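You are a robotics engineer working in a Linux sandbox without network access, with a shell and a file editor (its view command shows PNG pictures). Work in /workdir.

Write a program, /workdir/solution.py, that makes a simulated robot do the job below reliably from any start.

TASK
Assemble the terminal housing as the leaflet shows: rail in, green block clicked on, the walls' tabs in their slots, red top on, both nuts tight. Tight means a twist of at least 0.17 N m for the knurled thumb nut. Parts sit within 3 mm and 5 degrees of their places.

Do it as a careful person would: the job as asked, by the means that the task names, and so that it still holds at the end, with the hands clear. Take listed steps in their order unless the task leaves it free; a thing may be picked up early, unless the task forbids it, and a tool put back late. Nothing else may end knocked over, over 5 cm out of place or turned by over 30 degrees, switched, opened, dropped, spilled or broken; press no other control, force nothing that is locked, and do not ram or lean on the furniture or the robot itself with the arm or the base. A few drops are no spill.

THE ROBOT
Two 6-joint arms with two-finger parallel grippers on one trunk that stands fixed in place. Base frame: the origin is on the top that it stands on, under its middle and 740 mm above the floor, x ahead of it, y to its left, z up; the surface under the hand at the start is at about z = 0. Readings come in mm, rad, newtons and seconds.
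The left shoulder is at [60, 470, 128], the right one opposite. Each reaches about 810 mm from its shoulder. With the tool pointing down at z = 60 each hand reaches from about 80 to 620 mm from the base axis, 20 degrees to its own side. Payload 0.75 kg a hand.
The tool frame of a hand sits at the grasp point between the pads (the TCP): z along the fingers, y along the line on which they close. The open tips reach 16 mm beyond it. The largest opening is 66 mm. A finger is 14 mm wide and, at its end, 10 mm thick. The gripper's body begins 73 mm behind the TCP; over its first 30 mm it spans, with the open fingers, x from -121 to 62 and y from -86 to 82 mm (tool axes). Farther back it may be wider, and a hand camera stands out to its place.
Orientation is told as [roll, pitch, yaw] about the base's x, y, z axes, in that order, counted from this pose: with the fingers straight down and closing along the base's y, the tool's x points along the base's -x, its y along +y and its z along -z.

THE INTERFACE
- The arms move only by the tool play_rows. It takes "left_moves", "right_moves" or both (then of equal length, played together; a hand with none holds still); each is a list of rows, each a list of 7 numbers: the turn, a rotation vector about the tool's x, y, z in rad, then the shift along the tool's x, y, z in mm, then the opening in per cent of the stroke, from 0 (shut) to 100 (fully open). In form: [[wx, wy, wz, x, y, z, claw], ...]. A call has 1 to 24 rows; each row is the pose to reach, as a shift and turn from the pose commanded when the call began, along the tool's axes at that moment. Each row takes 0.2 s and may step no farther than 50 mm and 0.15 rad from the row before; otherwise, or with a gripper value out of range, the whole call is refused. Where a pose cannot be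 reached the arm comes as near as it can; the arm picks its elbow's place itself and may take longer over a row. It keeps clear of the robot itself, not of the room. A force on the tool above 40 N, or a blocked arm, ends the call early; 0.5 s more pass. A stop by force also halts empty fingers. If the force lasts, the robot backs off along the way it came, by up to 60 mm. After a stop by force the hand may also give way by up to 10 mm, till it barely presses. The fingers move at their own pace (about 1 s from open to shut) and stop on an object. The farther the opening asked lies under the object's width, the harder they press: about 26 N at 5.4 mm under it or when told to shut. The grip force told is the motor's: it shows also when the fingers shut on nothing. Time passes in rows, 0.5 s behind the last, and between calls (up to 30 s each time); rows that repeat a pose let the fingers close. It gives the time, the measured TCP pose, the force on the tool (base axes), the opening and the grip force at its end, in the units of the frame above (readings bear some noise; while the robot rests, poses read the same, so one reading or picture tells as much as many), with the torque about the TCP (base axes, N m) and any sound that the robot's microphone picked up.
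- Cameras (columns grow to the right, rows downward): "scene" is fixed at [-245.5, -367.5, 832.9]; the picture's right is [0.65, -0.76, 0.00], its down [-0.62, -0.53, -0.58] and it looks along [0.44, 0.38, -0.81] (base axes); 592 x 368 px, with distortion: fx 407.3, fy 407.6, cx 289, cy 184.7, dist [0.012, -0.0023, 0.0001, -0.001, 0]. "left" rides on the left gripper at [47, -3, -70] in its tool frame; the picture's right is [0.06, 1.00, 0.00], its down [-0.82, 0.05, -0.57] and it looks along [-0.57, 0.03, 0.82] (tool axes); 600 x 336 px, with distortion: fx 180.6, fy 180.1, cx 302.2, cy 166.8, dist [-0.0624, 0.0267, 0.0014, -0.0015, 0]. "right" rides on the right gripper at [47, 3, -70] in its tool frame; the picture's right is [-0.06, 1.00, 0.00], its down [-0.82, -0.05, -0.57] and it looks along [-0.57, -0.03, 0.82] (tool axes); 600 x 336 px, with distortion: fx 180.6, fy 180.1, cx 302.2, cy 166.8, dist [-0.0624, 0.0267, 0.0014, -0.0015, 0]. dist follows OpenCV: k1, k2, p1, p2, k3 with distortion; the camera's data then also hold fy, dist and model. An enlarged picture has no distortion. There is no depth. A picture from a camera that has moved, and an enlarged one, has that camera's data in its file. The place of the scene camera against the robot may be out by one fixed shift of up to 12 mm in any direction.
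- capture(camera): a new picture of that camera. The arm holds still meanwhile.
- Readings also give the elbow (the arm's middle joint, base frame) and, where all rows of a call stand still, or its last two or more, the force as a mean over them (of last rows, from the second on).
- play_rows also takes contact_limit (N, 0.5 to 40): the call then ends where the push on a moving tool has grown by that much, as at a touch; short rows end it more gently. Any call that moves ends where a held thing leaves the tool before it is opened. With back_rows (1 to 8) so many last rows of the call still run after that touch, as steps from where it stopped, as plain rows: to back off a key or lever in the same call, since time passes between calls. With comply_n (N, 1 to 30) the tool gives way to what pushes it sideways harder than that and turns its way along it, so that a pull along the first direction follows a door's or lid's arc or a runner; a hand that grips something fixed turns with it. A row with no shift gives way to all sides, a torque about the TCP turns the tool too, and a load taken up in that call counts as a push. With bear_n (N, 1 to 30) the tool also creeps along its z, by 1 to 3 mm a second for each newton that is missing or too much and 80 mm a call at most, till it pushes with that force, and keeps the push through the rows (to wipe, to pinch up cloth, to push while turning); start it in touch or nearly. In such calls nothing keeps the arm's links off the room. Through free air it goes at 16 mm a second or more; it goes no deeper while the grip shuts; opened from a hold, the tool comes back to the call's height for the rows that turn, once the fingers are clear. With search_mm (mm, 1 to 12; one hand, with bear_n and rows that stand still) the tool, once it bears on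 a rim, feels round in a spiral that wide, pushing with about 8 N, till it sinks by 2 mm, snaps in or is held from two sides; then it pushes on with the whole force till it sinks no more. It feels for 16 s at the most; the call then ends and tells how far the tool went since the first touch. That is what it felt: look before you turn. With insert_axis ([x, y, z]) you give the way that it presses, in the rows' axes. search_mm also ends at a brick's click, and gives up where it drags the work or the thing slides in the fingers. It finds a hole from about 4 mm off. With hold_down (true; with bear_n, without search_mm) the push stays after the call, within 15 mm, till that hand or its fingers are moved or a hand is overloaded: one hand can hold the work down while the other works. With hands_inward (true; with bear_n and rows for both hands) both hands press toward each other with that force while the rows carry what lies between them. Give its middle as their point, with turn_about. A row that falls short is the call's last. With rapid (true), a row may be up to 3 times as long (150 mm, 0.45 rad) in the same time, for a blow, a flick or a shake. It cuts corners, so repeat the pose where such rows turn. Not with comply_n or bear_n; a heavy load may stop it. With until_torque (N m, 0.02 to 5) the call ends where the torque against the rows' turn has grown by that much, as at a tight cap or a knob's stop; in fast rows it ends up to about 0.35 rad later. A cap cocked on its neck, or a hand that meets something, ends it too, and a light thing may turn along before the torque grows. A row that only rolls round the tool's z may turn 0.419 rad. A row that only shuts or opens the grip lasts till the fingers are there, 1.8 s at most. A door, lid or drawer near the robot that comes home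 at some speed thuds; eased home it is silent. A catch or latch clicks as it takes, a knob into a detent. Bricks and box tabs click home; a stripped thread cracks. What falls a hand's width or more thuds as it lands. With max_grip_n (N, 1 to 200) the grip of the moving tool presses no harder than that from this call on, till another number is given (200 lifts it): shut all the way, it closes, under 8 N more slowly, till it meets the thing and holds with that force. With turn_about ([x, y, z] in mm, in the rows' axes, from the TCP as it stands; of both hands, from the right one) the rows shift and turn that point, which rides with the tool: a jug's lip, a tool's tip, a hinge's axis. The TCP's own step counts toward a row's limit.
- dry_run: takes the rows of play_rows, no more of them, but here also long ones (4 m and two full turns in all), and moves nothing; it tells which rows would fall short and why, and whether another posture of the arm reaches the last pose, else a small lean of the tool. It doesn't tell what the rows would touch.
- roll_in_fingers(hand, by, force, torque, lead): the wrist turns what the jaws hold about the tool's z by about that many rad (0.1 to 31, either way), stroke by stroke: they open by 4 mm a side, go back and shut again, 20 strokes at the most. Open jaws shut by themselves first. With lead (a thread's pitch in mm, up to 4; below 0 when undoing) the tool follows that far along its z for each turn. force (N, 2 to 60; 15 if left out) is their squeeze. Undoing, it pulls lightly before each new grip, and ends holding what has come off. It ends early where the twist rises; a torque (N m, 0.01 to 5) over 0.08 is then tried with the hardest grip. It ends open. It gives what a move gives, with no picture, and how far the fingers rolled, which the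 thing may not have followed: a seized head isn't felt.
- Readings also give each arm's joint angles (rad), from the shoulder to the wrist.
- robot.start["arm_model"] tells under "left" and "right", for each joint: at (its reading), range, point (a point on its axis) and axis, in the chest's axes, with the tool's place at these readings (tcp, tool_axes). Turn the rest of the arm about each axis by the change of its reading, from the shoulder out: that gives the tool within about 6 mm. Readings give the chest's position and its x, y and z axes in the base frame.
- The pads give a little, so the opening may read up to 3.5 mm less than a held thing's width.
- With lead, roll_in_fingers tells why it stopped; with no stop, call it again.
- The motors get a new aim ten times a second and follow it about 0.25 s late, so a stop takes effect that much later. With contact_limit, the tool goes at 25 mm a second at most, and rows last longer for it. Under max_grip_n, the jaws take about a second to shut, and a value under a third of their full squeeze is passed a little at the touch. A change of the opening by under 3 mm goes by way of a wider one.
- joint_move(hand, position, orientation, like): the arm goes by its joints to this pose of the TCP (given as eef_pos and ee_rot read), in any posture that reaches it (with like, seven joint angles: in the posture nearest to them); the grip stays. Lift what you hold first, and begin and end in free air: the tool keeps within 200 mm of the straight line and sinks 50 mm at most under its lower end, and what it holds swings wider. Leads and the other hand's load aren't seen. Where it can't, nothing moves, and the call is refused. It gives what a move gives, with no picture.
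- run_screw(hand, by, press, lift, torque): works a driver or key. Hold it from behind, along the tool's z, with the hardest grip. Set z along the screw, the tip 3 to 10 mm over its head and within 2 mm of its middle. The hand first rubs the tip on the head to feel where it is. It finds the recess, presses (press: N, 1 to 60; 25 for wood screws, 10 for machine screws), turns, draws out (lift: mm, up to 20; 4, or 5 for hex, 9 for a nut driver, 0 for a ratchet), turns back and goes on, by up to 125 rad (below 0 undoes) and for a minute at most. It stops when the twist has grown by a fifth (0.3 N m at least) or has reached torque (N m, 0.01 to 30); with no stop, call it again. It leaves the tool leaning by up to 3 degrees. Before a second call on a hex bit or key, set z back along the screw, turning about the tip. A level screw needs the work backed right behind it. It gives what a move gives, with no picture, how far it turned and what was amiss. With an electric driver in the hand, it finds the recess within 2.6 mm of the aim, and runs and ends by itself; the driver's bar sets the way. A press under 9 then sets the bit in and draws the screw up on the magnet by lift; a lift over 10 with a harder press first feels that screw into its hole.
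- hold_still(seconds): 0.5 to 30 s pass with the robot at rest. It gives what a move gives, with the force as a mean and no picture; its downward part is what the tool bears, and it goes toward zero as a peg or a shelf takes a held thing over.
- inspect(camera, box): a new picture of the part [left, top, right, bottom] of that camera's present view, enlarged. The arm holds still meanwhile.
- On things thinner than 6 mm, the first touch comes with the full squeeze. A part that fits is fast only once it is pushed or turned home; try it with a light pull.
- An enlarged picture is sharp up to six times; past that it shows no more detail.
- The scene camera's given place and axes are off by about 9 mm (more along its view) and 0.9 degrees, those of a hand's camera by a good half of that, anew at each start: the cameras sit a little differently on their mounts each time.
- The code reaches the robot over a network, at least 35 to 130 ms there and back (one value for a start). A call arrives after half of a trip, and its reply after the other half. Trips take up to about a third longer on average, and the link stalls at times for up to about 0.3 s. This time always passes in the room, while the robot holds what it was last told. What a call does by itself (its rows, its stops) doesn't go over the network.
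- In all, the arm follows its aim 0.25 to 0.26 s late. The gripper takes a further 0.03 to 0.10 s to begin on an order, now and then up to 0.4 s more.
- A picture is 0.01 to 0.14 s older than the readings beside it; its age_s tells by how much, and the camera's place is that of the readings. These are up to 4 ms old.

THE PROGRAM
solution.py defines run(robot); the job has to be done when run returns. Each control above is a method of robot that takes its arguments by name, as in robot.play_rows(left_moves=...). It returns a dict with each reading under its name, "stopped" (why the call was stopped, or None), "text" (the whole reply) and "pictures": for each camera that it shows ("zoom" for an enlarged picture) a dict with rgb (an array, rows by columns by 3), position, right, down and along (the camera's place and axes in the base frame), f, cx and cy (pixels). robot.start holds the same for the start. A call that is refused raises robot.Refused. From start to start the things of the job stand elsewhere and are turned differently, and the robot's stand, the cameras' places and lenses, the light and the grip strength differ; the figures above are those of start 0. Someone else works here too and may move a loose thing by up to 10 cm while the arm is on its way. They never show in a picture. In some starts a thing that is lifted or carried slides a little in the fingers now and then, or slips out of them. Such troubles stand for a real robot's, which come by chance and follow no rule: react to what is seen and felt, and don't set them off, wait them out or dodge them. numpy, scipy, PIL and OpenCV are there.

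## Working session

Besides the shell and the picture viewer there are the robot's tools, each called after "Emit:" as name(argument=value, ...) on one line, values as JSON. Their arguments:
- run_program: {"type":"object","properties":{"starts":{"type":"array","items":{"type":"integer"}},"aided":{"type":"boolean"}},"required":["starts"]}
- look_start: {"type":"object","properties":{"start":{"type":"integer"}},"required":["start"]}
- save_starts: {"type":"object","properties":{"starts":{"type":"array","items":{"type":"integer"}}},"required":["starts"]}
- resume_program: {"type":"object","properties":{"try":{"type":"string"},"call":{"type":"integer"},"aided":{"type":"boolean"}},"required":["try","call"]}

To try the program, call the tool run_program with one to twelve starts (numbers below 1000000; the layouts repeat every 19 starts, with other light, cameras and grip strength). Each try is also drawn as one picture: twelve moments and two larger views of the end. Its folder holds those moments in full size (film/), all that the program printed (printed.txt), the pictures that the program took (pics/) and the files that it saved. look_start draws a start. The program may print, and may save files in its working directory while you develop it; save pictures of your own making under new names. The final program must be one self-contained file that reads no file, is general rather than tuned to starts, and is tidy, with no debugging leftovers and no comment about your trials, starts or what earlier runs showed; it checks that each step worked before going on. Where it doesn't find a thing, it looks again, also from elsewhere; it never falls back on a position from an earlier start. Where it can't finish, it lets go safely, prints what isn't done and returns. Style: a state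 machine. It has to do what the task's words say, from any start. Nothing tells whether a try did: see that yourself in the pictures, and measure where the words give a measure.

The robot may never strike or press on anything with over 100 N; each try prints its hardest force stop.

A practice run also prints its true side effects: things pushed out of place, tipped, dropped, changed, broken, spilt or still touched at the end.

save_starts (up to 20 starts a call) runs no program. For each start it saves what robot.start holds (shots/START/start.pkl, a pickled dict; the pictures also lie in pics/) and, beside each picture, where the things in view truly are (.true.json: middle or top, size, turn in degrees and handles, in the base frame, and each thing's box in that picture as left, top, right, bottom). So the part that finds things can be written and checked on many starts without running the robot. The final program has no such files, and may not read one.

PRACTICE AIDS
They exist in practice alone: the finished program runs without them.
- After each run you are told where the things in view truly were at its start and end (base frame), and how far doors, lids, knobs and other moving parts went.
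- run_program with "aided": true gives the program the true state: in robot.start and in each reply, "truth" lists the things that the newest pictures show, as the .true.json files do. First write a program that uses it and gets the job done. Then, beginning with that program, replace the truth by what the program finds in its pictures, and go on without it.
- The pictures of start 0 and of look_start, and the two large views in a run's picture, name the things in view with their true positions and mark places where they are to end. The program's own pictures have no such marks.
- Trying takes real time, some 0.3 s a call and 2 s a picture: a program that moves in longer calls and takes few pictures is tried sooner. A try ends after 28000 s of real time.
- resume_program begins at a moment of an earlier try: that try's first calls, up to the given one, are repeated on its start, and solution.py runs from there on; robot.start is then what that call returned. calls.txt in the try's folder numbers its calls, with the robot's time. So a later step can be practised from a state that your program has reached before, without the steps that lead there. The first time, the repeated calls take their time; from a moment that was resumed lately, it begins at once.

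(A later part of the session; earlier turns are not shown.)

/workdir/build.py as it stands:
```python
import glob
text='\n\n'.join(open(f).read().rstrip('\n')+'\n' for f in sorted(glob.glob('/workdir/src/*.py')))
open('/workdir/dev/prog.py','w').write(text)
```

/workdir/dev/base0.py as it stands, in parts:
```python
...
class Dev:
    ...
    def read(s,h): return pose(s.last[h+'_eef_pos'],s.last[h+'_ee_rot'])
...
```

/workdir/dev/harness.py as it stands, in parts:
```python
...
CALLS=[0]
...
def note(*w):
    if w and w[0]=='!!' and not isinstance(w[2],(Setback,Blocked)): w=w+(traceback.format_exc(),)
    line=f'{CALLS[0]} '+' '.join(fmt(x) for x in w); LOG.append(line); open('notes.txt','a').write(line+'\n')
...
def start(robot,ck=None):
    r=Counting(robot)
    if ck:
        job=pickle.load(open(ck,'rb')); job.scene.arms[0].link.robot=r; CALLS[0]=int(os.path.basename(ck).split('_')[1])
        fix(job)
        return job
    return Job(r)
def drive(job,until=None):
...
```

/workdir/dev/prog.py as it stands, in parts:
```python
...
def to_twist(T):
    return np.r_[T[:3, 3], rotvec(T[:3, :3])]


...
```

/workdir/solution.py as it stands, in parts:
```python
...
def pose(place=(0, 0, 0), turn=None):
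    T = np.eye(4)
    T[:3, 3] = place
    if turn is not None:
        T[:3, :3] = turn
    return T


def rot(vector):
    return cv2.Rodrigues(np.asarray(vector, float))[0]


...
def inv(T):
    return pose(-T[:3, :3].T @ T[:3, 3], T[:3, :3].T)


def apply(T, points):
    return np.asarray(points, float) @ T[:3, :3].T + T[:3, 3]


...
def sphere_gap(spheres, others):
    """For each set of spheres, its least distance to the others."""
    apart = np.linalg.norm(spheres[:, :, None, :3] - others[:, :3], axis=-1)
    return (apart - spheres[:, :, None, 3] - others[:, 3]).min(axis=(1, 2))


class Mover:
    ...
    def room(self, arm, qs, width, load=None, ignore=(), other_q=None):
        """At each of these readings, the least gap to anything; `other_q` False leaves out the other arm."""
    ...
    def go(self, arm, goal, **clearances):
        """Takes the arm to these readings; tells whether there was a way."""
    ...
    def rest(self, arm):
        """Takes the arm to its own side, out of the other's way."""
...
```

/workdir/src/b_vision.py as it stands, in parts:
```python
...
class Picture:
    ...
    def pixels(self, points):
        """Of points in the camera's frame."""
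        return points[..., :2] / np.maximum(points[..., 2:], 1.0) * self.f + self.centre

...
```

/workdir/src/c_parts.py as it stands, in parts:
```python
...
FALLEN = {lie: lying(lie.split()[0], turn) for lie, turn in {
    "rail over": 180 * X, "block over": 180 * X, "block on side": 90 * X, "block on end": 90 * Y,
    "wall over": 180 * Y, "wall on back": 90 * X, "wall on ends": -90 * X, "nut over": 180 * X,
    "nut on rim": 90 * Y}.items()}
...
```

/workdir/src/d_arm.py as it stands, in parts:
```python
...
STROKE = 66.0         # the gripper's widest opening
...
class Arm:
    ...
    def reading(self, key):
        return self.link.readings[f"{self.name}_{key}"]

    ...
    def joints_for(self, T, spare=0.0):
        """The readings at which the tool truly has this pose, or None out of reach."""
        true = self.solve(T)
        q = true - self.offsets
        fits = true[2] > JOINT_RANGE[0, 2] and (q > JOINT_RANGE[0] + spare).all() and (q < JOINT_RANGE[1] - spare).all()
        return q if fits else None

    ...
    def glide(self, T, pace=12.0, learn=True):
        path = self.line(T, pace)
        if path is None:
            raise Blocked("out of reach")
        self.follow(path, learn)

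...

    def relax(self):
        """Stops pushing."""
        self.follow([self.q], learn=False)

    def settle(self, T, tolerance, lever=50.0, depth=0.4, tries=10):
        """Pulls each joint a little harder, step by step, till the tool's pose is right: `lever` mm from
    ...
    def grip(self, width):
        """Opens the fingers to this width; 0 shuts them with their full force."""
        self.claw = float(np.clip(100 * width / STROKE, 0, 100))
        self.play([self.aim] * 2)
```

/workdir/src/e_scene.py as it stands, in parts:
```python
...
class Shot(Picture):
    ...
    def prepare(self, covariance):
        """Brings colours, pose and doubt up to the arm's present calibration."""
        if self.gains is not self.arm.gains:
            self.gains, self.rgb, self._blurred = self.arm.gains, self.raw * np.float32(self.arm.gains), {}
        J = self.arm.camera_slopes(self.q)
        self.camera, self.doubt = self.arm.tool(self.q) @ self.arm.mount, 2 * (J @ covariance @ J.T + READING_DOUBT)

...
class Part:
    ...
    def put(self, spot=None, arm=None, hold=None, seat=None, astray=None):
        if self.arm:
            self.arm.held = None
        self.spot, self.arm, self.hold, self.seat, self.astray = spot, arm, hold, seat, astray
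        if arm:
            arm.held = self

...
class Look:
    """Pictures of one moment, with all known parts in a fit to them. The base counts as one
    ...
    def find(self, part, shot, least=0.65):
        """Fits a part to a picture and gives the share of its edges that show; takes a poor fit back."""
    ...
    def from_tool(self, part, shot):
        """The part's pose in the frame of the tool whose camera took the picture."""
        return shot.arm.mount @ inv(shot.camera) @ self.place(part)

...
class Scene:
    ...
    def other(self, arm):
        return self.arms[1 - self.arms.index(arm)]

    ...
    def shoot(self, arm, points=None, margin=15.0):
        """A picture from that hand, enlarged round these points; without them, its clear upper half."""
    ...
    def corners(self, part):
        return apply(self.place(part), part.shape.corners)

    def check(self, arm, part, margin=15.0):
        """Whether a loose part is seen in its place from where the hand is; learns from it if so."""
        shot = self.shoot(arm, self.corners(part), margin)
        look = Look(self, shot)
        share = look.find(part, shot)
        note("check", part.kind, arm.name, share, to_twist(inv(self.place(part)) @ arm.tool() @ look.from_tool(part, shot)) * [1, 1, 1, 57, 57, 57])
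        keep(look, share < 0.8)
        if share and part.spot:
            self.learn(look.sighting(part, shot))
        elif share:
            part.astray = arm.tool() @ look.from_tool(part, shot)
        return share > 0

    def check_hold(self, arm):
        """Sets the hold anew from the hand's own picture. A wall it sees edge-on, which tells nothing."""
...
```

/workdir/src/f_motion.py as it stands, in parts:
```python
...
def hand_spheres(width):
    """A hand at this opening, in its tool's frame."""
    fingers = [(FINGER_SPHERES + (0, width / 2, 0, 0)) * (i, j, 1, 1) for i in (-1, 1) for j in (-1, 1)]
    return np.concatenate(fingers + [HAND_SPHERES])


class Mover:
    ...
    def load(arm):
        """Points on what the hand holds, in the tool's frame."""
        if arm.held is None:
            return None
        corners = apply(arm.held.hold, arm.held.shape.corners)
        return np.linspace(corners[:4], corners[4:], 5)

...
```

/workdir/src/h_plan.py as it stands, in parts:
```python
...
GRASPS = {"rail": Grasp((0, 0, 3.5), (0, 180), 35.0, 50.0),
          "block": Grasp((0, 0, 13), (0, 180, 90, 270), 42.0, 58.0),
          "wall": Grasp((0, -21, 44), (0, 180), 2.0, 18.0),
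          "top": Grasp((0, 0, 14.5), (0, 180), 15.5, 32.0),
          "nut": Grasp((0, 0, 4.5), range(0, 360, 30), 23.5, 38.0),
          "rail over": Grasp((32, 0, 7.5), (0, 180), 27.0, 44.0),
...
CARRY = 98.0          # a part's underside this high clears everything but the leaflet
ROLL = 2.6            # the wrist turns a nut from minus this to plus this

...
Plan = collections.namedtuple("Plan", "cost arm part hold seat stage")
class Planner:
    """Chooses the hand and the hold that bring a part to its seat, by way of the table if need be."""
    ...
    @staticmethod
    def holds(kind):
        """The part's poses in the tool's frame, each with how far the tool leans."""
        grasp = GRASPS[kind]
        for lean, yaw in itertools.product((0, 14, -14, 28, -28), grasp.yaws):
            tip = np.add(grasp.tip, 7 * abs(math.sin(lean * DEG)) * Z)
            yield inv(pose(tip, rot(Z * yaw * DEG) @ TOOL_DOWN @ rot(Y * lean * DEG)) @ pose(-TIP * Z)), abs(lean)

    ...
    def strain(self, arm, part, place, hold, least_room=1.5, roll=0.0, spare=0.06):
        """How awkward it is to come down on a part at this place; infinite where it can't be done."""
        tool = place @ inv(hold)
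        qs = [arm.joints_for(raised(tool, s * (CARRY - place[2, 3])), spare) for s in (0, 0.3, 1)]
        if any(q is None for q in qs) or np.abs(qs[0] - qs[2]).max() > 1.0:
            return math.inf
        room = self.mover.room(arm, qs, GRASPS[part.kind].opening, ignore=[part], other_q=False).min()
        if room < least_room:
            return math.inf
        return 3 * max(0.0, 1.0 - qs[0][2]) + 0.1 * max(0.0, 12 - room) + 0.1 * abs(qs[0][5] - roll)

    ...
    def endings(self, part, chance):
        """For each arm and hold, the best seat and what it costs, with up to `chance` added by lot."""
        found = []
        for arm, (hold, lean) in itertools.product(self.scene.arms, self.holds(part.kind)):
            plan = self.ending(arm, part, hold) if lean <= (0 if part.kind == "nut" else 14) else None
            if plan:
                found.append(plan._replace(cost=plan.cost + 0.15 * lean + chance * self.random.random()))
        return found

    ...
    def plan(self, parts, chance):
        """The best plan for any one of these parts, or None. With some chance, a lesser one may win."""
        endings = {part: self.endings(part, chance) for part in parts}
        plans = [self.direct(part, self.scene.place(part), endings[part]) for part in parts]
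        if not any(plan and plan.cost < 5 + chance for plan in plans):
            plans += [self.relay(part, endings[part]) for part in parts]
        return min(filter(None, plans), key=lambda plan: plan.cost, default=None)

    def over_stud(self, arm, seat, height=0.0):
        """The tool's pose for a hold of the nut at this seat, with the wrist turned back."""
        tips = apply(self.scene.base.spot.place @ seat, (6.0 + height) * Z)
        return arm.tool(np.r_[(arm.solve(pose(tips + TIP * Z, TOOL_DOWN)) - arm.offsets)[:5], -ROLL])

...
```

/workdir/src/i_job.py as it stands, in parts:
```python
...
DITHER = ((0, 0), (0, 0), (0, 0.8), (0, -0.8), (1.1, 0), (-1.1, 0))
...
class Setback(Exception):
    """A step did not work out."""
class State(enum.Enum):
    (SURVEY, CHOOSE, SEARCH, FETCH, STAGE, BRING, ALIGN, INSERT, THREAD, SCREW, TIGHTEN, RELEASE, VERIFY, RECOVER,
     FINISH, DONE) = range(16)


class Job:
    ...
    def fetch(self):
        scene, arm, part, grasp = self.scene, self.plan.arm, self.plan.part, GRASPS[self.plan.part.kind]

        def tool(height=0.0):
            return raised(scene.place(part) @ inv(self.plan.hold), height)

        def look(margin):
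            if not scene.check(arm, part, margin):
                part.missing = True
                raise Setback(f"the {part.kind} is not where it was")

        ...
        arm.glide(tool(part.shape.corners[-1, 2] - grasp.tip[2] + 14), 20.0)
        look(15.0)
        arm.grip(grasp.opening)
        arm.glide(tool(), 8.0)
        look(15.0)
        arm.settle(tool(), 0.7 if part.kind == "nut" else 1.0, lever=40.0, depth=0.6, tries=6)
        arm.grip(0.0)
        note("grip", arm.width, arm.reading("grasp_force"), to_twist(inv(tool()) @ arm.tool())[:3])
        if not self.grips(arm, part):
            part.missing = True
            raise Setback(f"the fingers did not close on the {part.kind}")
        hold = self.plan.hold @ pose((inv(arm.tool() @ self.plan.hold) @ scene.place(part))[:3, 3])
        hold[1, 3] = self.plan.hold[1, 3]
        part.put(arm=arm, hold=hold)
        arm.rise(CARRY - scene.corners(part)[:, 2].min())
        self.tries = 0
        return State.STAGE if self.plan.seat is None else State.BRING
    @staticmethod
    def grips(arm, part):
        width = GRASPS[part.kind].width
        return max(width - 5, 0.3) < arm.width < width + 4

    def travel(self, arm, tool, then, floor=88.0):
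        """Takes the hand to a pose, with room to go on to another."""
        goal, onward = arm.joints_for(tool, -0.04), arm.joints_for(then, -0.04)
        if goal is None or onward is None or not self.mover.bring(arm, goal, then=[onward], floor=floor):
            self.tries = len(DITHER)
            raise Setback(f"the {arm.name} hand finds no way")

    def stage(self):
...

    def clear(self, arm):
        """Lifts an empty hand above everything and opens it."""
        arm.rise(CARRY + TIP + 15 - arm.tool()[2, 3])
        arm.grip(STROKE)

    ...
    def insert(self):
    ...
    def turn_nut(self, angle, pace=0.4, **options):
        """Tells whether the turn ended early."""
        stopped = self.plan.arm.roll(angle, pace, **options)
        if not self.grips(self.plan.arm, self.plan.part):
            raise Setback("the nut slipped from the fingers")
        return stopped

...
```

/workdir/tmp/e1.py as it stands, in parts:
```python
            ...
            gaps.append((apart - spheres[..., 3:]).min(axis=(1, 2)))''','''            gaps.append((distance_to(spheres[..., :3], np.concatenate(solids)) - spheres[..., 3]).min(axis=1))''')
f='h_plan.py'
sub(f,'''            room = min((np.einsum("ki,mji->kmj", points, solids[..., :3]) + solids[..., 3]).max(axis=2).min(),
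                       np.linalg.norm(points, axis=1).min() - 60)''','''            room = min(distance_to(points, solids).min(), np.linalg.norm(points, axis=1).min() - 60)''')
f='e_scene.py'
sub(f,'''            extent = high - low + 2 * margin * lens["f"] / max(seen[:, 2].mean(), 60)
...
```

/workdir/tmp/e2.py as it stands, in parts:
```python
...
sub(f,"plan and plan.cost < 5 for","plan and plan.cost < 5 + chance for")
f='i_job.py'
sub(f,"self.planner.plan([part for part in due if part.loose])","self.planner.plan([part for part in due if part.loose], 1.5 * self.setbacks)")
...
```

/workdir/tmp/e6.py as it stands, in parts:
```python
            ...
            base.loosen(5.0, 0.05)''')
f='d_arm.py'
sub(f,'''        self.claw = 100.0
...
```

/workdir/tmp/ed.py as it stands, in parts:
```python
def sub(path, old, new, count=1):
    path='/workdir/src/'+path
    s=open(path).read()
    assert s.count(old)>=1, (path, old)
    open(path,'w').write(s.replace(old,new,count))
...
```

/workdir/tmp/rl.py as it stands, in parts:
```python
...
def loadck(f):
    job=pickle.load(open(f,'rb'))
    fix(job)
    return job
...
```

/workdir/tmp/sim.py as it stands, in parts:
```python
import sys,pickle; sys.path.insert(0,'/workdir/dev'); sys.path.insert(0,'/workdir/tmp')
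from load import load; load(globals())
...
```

```bash
cd /workdir && python3 - <<'E'
import sys; sys.path.insert(0,'tmp')
from ed import *
import re
for f in ('h_plan.py','i_job.py'):
    p='/workdir/src/'+f; s=open(p).read()
    s=s.replace('GRASPS[part.kind]','GRASPS[part.lie]').replace('GRASPS[self.plan.part.kind]','GRASPS[self.plan.part.lie]').replace('self.holds(part.kind)','self.holds(part.lie)')
    open(p,'w').write(s)
sub('h_plan.py','''    def holds(kind):
        """The part's poses in the tool's frame, each with how far the tool leans."""
        grasp = GRASPS[kind]
''','''    def holds(lie):
        """The part's poses in the tool's frame, each with how far the tool leans."""
        grasp = GRASPS[lie]
''')
sub('h_plan.py','''ROLL = 2.6 ''','''STAND_OFF = 70.0      # from this far a hand comes to a part in the other hand
ROLL = 2.6 ''')
sub('h_plan.py','''    def over_stud(self''','''    def takings(self, part, hold):
        """For a fallen part that is held like this, the upright holds in which the other hand can take it over,
        each with the gap between the hands and the taker's pose against the giver's; the widest gaps first."""
        giver, taker = (np.concatenate([hand_spheres(width) - (0, 0, back, 0) for back in (0, 20)
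                                        for width in (GRASPS[lie].width, GRASPS[lie].opening)])
                        for lie in (part.lie, part.kind))
        found = []
        for taken, lean in self.holds(part.kind):
            across = hold @ FALLEN[part.lie] @ inv(taken)
            if lean == 0:
                found.append((sphere_gap(np.c_[apply(across, taker[:, :3]), taker[:, 3]][None], giver)[0], taken, across))
        return sorted((option for option in found if option[0] > 0), key=lambda option: -option[0])[:4]

    def meeting(self, part):
        """The pose in which to offer a fallen part to the other hand, and that hand's hold; or None."""
        hands, takings, found = (part.arm, self.scene.other(part.arm)), self.takings(part, part.hold), []
        for turn, (gap, taken, across) in itertools.product(Rotation.random(1200, self.random).as_matrix(), takings):
            tool = pose(self.random.uniform((200, -80, 220), (400, 80, 300)), turn)
            qs = [arm.joints_for(T @ pose(-back * Z), 0.12) for arm, T in zip(hands, (tool, tool @ across))
                  for back in (0, STAND_OFF)]
            if all(q is not None for q in qs):
                cost = np.abs(np.subtract(qs, (0, 0, 1.7, 0, 1.2, 0))).max(axis=0) @ (0, 0, 0.5, 1, 1, 0.2)
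                found.append((cost - 0.3 * min(gap, 8), tool, taken, qs))
        for _, tool, taken, qs in sorted(found, key=lambda option: option[0]):
            if all(self.mover.room(arm, q, STROKE, other_q=False).min() > 50 for arm, q in zip(hands, (qs[:2], qs[2:]))):
                return tool, taken
        return None

    def over_stud(self''')
sub('i_job.py','''    def clear(self, arm):''','''    def hand_over(self):
        """Rights a fallen part: the other hand takes it over from its upper side."""
        scene, giver, part = self.scene, self.plan.arm, self.plan.part
        taker, upright = scene.other(giver), FALLEN[part.lie]
        scene.check_hold(giver)
        meeting = self.planner.meeting(part)
        if meeting is None:
            self.tries = len(DITHER)
            raise Setback(f"the hands find no way to turn the {part.kind} over")
        offer, hold = meeting

        def tool(back=0.0):
            return scene.place(part) @ upright @ inv(hold) @ pose(-back * Z)

        self.tries += 2
        self.mover.rest(taker)
        self.travel(giver, offer, offer)
        self.travel(taker, tool(STAND_OFF), tool())
        taker.grip(GRASPS[part.kind].opening)
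        try:
            for back in (35.0, 0.0, 0.0):
                if not scene.check(taker, part, 25.0):
                    raise Setback(f"the {part.kind} does not show in the other hand")
                taker.glide(tool(back), 8.0)
            taker.settle(tool(), 0.8, lever=30.0, depth=0.6, tries=6)
            taker.grip(0.0)
            note("take", taker.width, taker.reading("grasp_force"))
            if not self.grips(taker, part.kind):
                taker.grip(GRASPS[part.kind].opening)
                raise Setback(f"the other hand did not close on the {part.kind}")
        except Setback:
            taker.withdraw(STAND_OFF)
            raise
        opening, part.lie = GRASPS[part.lie].opening, part.kind
        part.put(arm=taker, hold=hold)
        giver.grip(opening)
        giver.withdraw(STAND_OFF)
        giver.grip(STROKE)
        self.mover.rest(giver)
        self.tries = 0
        return State.CHOOSE

    def clear(self, arm):''')
sub('i_job.py','''    def grips(arm, part):
        width = GRASPS[part.lie].width
''','''    def grips(arm, lie):
        width = GRASPS[lie].width
''')
p='/workdir/src/i_job.py'; s=open(p).read()
s=s.replace('self.grips(arm, part)','self.grips(arm, part.lie)').replace('self.grips(self.plan.arm, self.plan.part)','self.grips(self.plan.arm, "nut")')
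s=s.replace('''    (SURVEY, CHOOSE, SEARCH, FETCH, STAGE, BRING, ALIGN, INSERT, THREAD, SCREW, TIGHTEN, RELEASE, VERIFY, RECOVER,
     FINISH, DONE) = range(16)''','''    (SURVEY, CHOOSE, SEARCH, FETCH, STAGE, BRING, ALIGN, INSERT, THREAD, SCREW, TIGHTEN, RELEASE, VERIFY, RECOVER,
     FINISH, DONE, HAND_OVER) = range(17)''')
open(p,'w').write(s)
sub('d_arm.py','''    def relax(self):''','''    def withdraw(self, distance):
        self.glide(self.tool() @ pose(-distance * Z), 10.0, learn=False)

    def relax(self):''')
sub('e_scene.py','''        elif share:
            part.astray =''','''        elif share and part.arm:
            part.hold = inv(part.arm.tool()) @ arm.tool() @ look.from_tool(part, shot)
        elif share:
            part.astray =''')
E
python3 build.py
cat > dev/exp1.py <<'E'
from harness import *
def show(job,part,lie):
    """present the part to the other hand from the side of that lie, and take pictures"""
    sc=job.scene; giver=part.arm; taker=sc.other(giver); kind=part.kind
    FALLEN[kind]=inv(FALLEN[lie]); part.kind=lie
    try:
        m=job.planner.meeting(part); note('meeting',lie,m is not None)
        offer,hold=m
        job.mover.rest(taker); job.travel(giver,offer,offer)
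        tool=lambda back: sc.place(part)@FALLEN[kind]@inv(hold)@pose(-back*Z)
        for back,turn in ((70,(0,0,0)),(70,(0,0,1.2))):
            T=tool(0)@pose((0,0,0),rot(np.array(turn,float)))@pose(-back*Z)
            q=taker.joints_for(T)
            if q is None: q=taker.joints_for(tool(0)@pose((0,0,0),rot(-np.array(turn,float)))@pose(-back*Z))
            if q is not None and job.mover.go(taker,q):
                s=sc.shoot(taker,sc.corners(part),15.); note('shot',lie,giver.q,taker.q,(taker.q-q)*1000)
                part.kind=kind; pickle.dump((job,s),open(f'view_{CALLS[0]:03d}.pkl','wb')); part.kind=lie
        job.mover.rest(taker)
    finally:
        part.kind=kind; del FALLEN[kind]
def run(robot):
    job=start(robot); drive(job,lambda j:j.calibrated)
    for kind,lies in (('block',['block over','block on side','block on end']),('rail',['rail over']),('nut',['nut over']),('wall',['wall over'])):
        part=next(p for p in job.scene.parts if p.kind==kind)
        place=job.scene.place(part)
        plans=[Plan(job.planner.strain(a,part,place,h)+lean,a,part,h,None,place) for a in job.scene.arms for h,lean in Planner.holds(kind)]
        job.plan=min(plans,key=lambda p:p.cost)
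        job.fetch()
        for lie in lies:
            try: show(job,part,lie)
            except Exception: note(traceback.format_exc())
        job.stage(); job.mover.rest(job.plan.arm)
E
echo "import sys; sys.path.insert(0,'/workdir/dev')
from exp1 import run" > solution.py
cat > tmp/t1.py <<'E'
import sys; sys.path.insert(0,'/workdir/tmp')
from rl import *
job=loadck(sorted(glob.glob('/workdir/runs/021_start110/ck_*CHOOSE.pkl'))[0])
for lie in FALLEN:
    part=next(p for p in job.scene.parts if p.kind==lie.split()[0]); part.lie=lie
    for arm in job.scene.arms:
        hold=list(Planner.holds(lie))[0][0]
        part.put(arm=arm,hold=hold); t=time.time(); m=job.planner.meeting(part)
        if m: print(lie,arm.name,round(time.time()-t,1),arm.joints_for(m[0]),job.scene.other(arm).joints_for(m[0]@hold@FALLEN[lie]@inv(m[1])),m[0][:3,2],m[0][:3,3])
        else: print(lie,None)
        part.put()
E
python3 tmp/t1.py
```

```text
rail over left 1.4 [-0.7  0.3  1.8 -2.   1.  -0.1] [0.7 0.3 1.7 1.8 1.  0.2] [ 0.1 -1.   0. ] [385.1  13.3 259.4]
rail over right 1.0 [ 1.5 -0.2  2.2 -1.7  0.7  0.6] [-0.9  0.6  1.4 -1.8  1.6  0.2] [ 0.7  0.7 -0.2] [210.1 -49.3 263.4]
block over left 1.0 [-0.5  0.2  1.8 -1.7  1.1 -0.6] [ 0.8  0.4  1.5  1.9  0.9 -1.1] [ 0. -1. -0.] [392.5  78.9 284.7]
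block over right 0.9 [0.6 0.2 1.9 2.1 1.1 0.4] [-0.8  0.4  1.7 -1.8  1.   0.8] [0.1 1.  0.1] [370.6 -47.9 242.2]
block on side left 1.3 [-1.1  0.   1.7  0.3  0.5 -2.7] [ 1.   0.1  1.6  0.2  0.7 -2.7] [ 0.5 -0.7 -0.6] [321.9  18.5 287.8]
block on side right 0.9 [ 1.1 -0.1  1.7  0.2  0.7  2.6] [-1.1  0.1  1.5 -0.3  0.9  2.3] [ 0.2  0.7 -0.7] [249.8 -34.6 286.4]
block on end left 1.0 [-1.5  0.3  1.2  0.6  1.  -0.6] [ 0.9 -0.1  1.7  0.7  1.3  0. ] [ 0.5 -0.5 -0.7] [202.6 -77.6 274.9]
block on end right 1.0 [ 1.1  0.1  1.5  0.2  1.  -0.6] [-1.   0.   1.6 -0.6  0.8 -0.6] [ 0.1  0.6 -0.8] [267.   -3.6 281. ]
wall over left 0.9 [-0.7  0.3  1.8 -1.8  1.  -0.7] [0.7 0.2 2.  2.1 1.  0.5] [-0.1 -1.  -0. ] [350.5  10.6 261. ]
wall over right 1.1 [ 0.6  0.3  1.8  2.   1.2 -0.3] [-0.7  0.3  1.6 -1.7  0.9 -0.1] [-0.   1.   0.1] [397.7 -53.2 255.7]
wall on back left 1.3 [-0.8  0.3  1.2 -0.7  1.3 -1.8] [ 1.3  0.1  1.5 -0.2  0.9 -1.5] [-0.2 -0.7 -0.6] [328.   15.2 295.6]
wall on back right 1.4 [1.3 0.1 1.7 0.  0.5 2.5] [-1.1 -0.3  1.9  0.2  0.7  2. ] [ 0.2  0.8 -0.6] [207.3  54.  254.8]
wall on ends left 1.0 [-1.1 -0.1  1.7 -0.3  0.8  2.4] [1.1 0.1 1.3 0.1 1.  1. ] [ 0.1 -0.7 -0.7] [245.1  19.8 293.6]
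wall on ends right 1.1 [1.1 0.1 1.4 0.5 1.1 1.1] [-1.  -0.1  1.6 -0.7  1.1 -0.8] [-0.1  0.7 -0.7] [239.3   4.1 284.2]
nut over left 2.3 [-0.6  0.1  1.9 -1.7  0.9  0.6] [0.8 0.5 1.5 2.  1.1 0.8] [ 0.1 -1.  -0.1] [374.4  73.1 281.9]
nut over right 2.3 [ 1.3  0.   1.9 -1.6  0.6  1. ] [-0.7  0.5  1.5 -1.7  1.8  1.1] [ 0.7  0.7 -0.2] [271.7  12.  281. ]
nut on rim None
nut on rim None
```

Emit:
run_program(starts=[110], aided=true)

```text
start 110: the program ran to its end; ended at 460 s after 205 calls; force stops 0; side effects: none; picture: runs/023_start110/film.png
truly, at the start (base frame, mm): slotted housing base middle [237.0, 9.0, 40.0], turned 134.0 degrees; top hat rail middle [413.0, -433.0, 10.0], turned 69.0 degrees; bent housing wall middle [197.0, 270.0, 32.0], turned -22.0 degrees; bent housing wall middle [441.0, 329.0, 32.0], turned -13.0 degrees; housing top middle [175.0, -245.0, 15.0], turned -3.0 degrees; terminal block middle [314.0, -172.0, 16.0], turned 30.0 degrees; knurled thumb nut middle [371.0, 245.0, 8.0], turned -92.0 degrees; knurled thumb nut middle [471.0, 40.0, 8.0], turned 80.0 degrees; housing leaflet middle [675.0, 8.0, 133.0], turned -89.0 degrees
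truly, at the end (base frame, mm): slotted housing base middle [237.0, 9.0, 40.0], turned 134.0 degrees; top hat rail middle [413.0, -431.0, 10.0], turned 70.0 degrees; bent housing wall middle [199.0, 269.0, 32.0], turned -22.0 degrees; bent housing wall middle [441.0, 329.0, 32.0], turned -13.0 degrees; housing top middle [175.0, -245.0, 15.0], turned -3.0 degrees; terminal block middle [315.0, -173.0, 16.0], turned 31.0 degrees; knurled thumb nut middle [371.0, 245.0, 8.0], turned -92.0 degrees; knurled thumb nut middle [472.0, 39.0, 8.0], turned 81.0 degrees
```

```bash
cd /workdir && grep -E "meeting|shot|Trace|Error" runs/023_start110/notes.txt | cut -c1-170; cat > tmp/v1.py <<'E'
import sys; sys.path.insert(0,'/workdir/tmp')
from rl import *
ims=[]
for f in sorted(glob.glob('/workdir/runs/023_start110/view_*.pkl')):
    job,s=pickle.load(open(f,'rb'))
    part=next(p for p in job.scene.parts if p.arm)
    s.prepare(job.scene.covariance[s.arm])
    im=np.clip(s.raw,0,255).astype(np.uint8)[:,:,::-1].copy()
    for u in s.pixels(apply(inv(s.camera),job.scene.corners(part))): cv2.circle(im,tuple(int(x) for x in u),2,(255,0,255),-1)
    ims.append(cv2.resize(im,(533,300),interpolation=cv2.INTER_AREA))
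while len(ims)%3: ims.append(ims[0]*0)
cv2.imwrite('/workdir/tmp/v1.png',np.vstack([np.hstack(ims[i:i+3]) for i in range(0,len(ims),3)]))
E
python3 tmp/v1.py
```

```text
76 meeting block over True
82 shot block over [0.6 0.2 1.9 1.9 1.1 -0.3] [-0.7 0.3 1.8 -1.9 1.1 -1.4] [-0.9 -2.7 1.5 5.9 -1.1 -7.9]
84 shot block over [0.6 0.2 1.9 1.9 1.1 -0.3] [-0.7 0.3 1.8 -1.9 1.1 -0.2] [1.0 -1.0 2.3 1.6 -2.1 -1.3]
86 meeting block on side True
92 shot block on side [1.0 0.0 1.6 0.3 0.9 0.7] [-1.0 -0.1 1.6 -0.3 0.8 -2.3] [-0.7 1.4 0.9 2.9 0.7 -3.0]
94 shot block on side [1.0 0.0 1.6 0.3 0.9 0.7] [-1.0 -0.1 1.6 -0.3 0.8 -1.1] [-4.6 -7.2 1.9 2.0 -2.8 -5.8]
95 meeting block on end False
95 Traceback (most recent call last):
TypeError: cannot unpack non-iterable NoneType object
116 meeting rail over True
122 shot rail over [0.8 0.2 1.8 1.9 0.7 1.4] [-0.5 0.4 2.0 -1.9 1.4 -1.1] [-1.1 1.4 4.2 -4.6 -3.3 5.0]
124 shot rail over [0.8 0.2 1.8 1.9 0.7 1.4] [-0.5 0.4 2.0 -1.9 1.4 0.0] [0.4 4.4 1.0 1.0 0.4 4.7]
153 meeting nut over True
158 shot nut over [-0.9 -0.1 2.0 -1.9 0.8 -1.2] [0.8 -0.2 2.1 1.7 0.8 -0.2] [-1.7 -3.5 -0.7 3.4 -5.5 -1.1]
160 shot nut over [-0.9 -0.1 2.0 -1.9 0.8 -1.2] [0.8 -0.2 2.1 1.7 0.9 0.9] [-5.4 5.2 -2.8 6.5 3.9 -13.5]
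185 meeting wall over True
191 shot wall over [-0.7 0.1 1.8 -1.6 0.9 -0.4] [0.5 0.3 1.9 2.0 1.4 -0.2] [-4.9 -1.6 -1.0 -9.4 -0.3 2.6]
193 shot wall over [-0.7 0.1 1.8 -1.6 0.9 -0.4] [0.5 0.3 1.9 2.0 1.4 1.0] [1.0 -0.7 0.1 6.4 -1.6 -3.2]
```

View /workdir/tmp/v1.png

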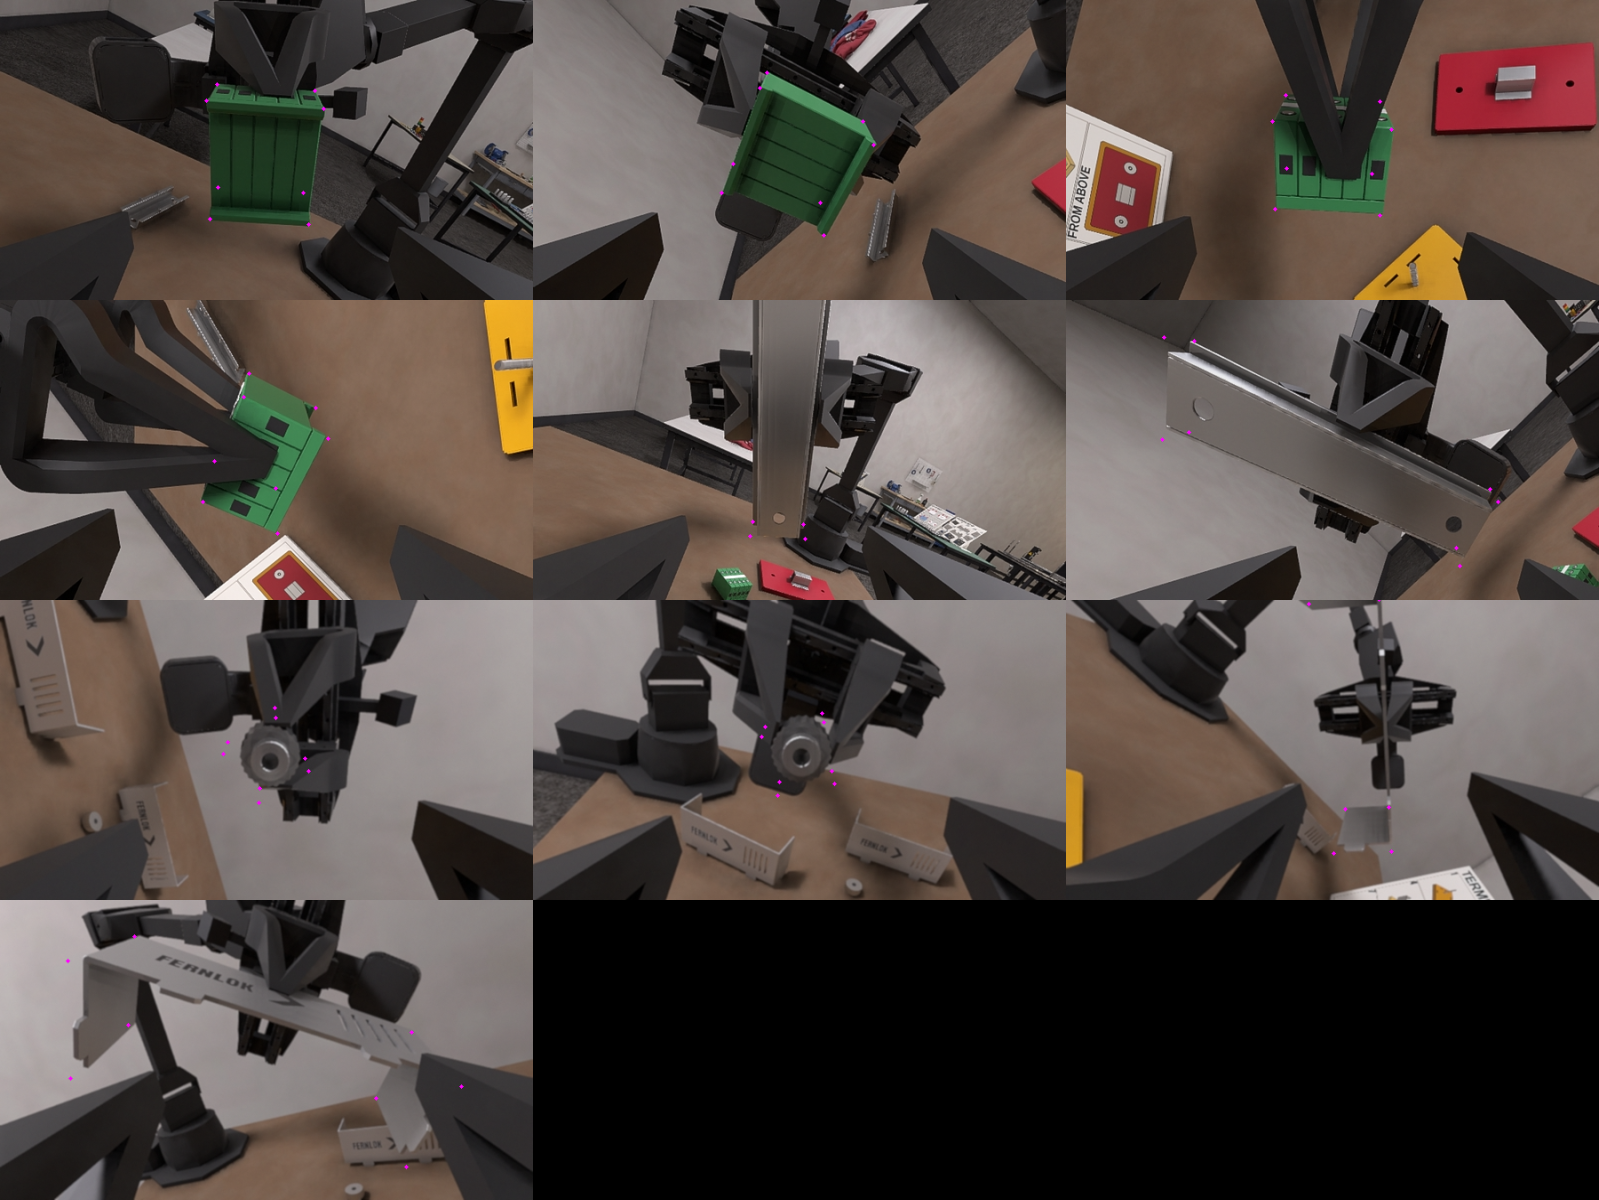

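```bash
cd /workdir && cat > tmp/v2.py <<'E'
import sys; sys.path.insert(0,'/workdir/tmp')
from rl import *
fs=sorted(glob.glob('/workdir/runs/023_start110/view_*.pkl'))
def rect(f,origin,u,v,span,k=8,fit=True):
    job,s=pickle.load(open(f,'rb')); part=next(p for p in job.scene.parts if p.arm)
    look=Look(job.scene,s,slack=2); share=look.find(part,s,0.0) if fit else 0
    print(f[-7:],part.kind,round(share,2),to_twist(inv(job.scene.place(part))@s.arm.tool(s.q)@look.from_tool(part,s)))
    a=np.arange(-span,span,1/k); A,B=np.meshgrid(a,-a)
    P=np.array(origin)+A[...,None]*u+B[...,None]*v
    px=s.pixels(apply(inv(s.camera)@look.place(part),P)).astype(np.float32)
    im=cv2.remap(np.clip(s.raw*1.5,0,255).astype(np.uint8)[:,:,::-1],px,None,cv2.INTER_CUBIC)
    for t in range(-span,span,5):
        for r in range(-span,span,5): cv2.circle(im,(int((t+span)*k),int((span-r)*k)),2 if t*r==0 else 1,(255,0,255),-1)
    return cv2.resize(im,(480,480))
ims=[rect(fs[0],(0,0,0),X,Y,30),rect(fs[2],(0,21.9,15),X,Z,30),rect(fs[2],(0,-21.9,15),X,Z,30),rect(fs[3],(20,0,15),Y,Z,30),rect(fs[6],(0,0,0),X,Y,15,16,False),rect(fs[7],(0,0,0),X,Y,15,16,False)]
cv2.imwrite('/workdir/tmp/v1.png',np.vstack([np.hstack(ims[i:i+3]) for i in range(0,len(ims),3)]))
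E
python3 tmp/v2.py; ls shots/0; python3 -c "
import json,glob
d=json.load(open(glob.glob('/workdir/shots/0/**/*scene*true.json',recursive=True)[0]))
for t in (d if isinstance(d,list) else d['things']): print({k:t[k] for k in t if k in('name','size')})"
```

```text
082.pkl block 1.0 [-0.1 -0.5  1.  -0.   0.  -0. ]
092.pkl block 1.0 [-0.6 -1.3  0.8 -0.   0.   0. ]
092.pkl block 1.0 [-0.6 -1.3  0.8 -0.   0.   0. ]
094.pkl block 1.0 [-0.1 -0.8  1.2 -0.   0.   0. ]
158.pkl nut 0 [ 0.  0. -0.  0.  0. -0.]
160.pkl nut 0 [-0.  0. -0.  0.  0.  0.]
pics
start.pkl
{'name': 'slotted housing base', 'size': [174.0, 114.0, 80.0]}
{'name': 'top hat rail', 'size': [136.0, 35.0, 19.0]}
{'name': 'bent housing wall', 'size': [150.0, 44.0, 63.0]}
{'name': 'bent housing wall', 'size': [150.0, 44.0, 63.0]}
{'name': 'housing top', 'size': [157.0, 97.0, 30.0]}
{'name': 'terminal block', 'size': [40.0, 44.0, 31.0]}
{'name': 'knurled thumb nut', 'size': [24.0, 24.0, 15.0]}
{'name': 'knurled thumb nut', 'size': [24.0, 24.0, 15.0]}
{'name': 'housing leaflet', 'size': [420.0, 193.0, 265.0]}
```

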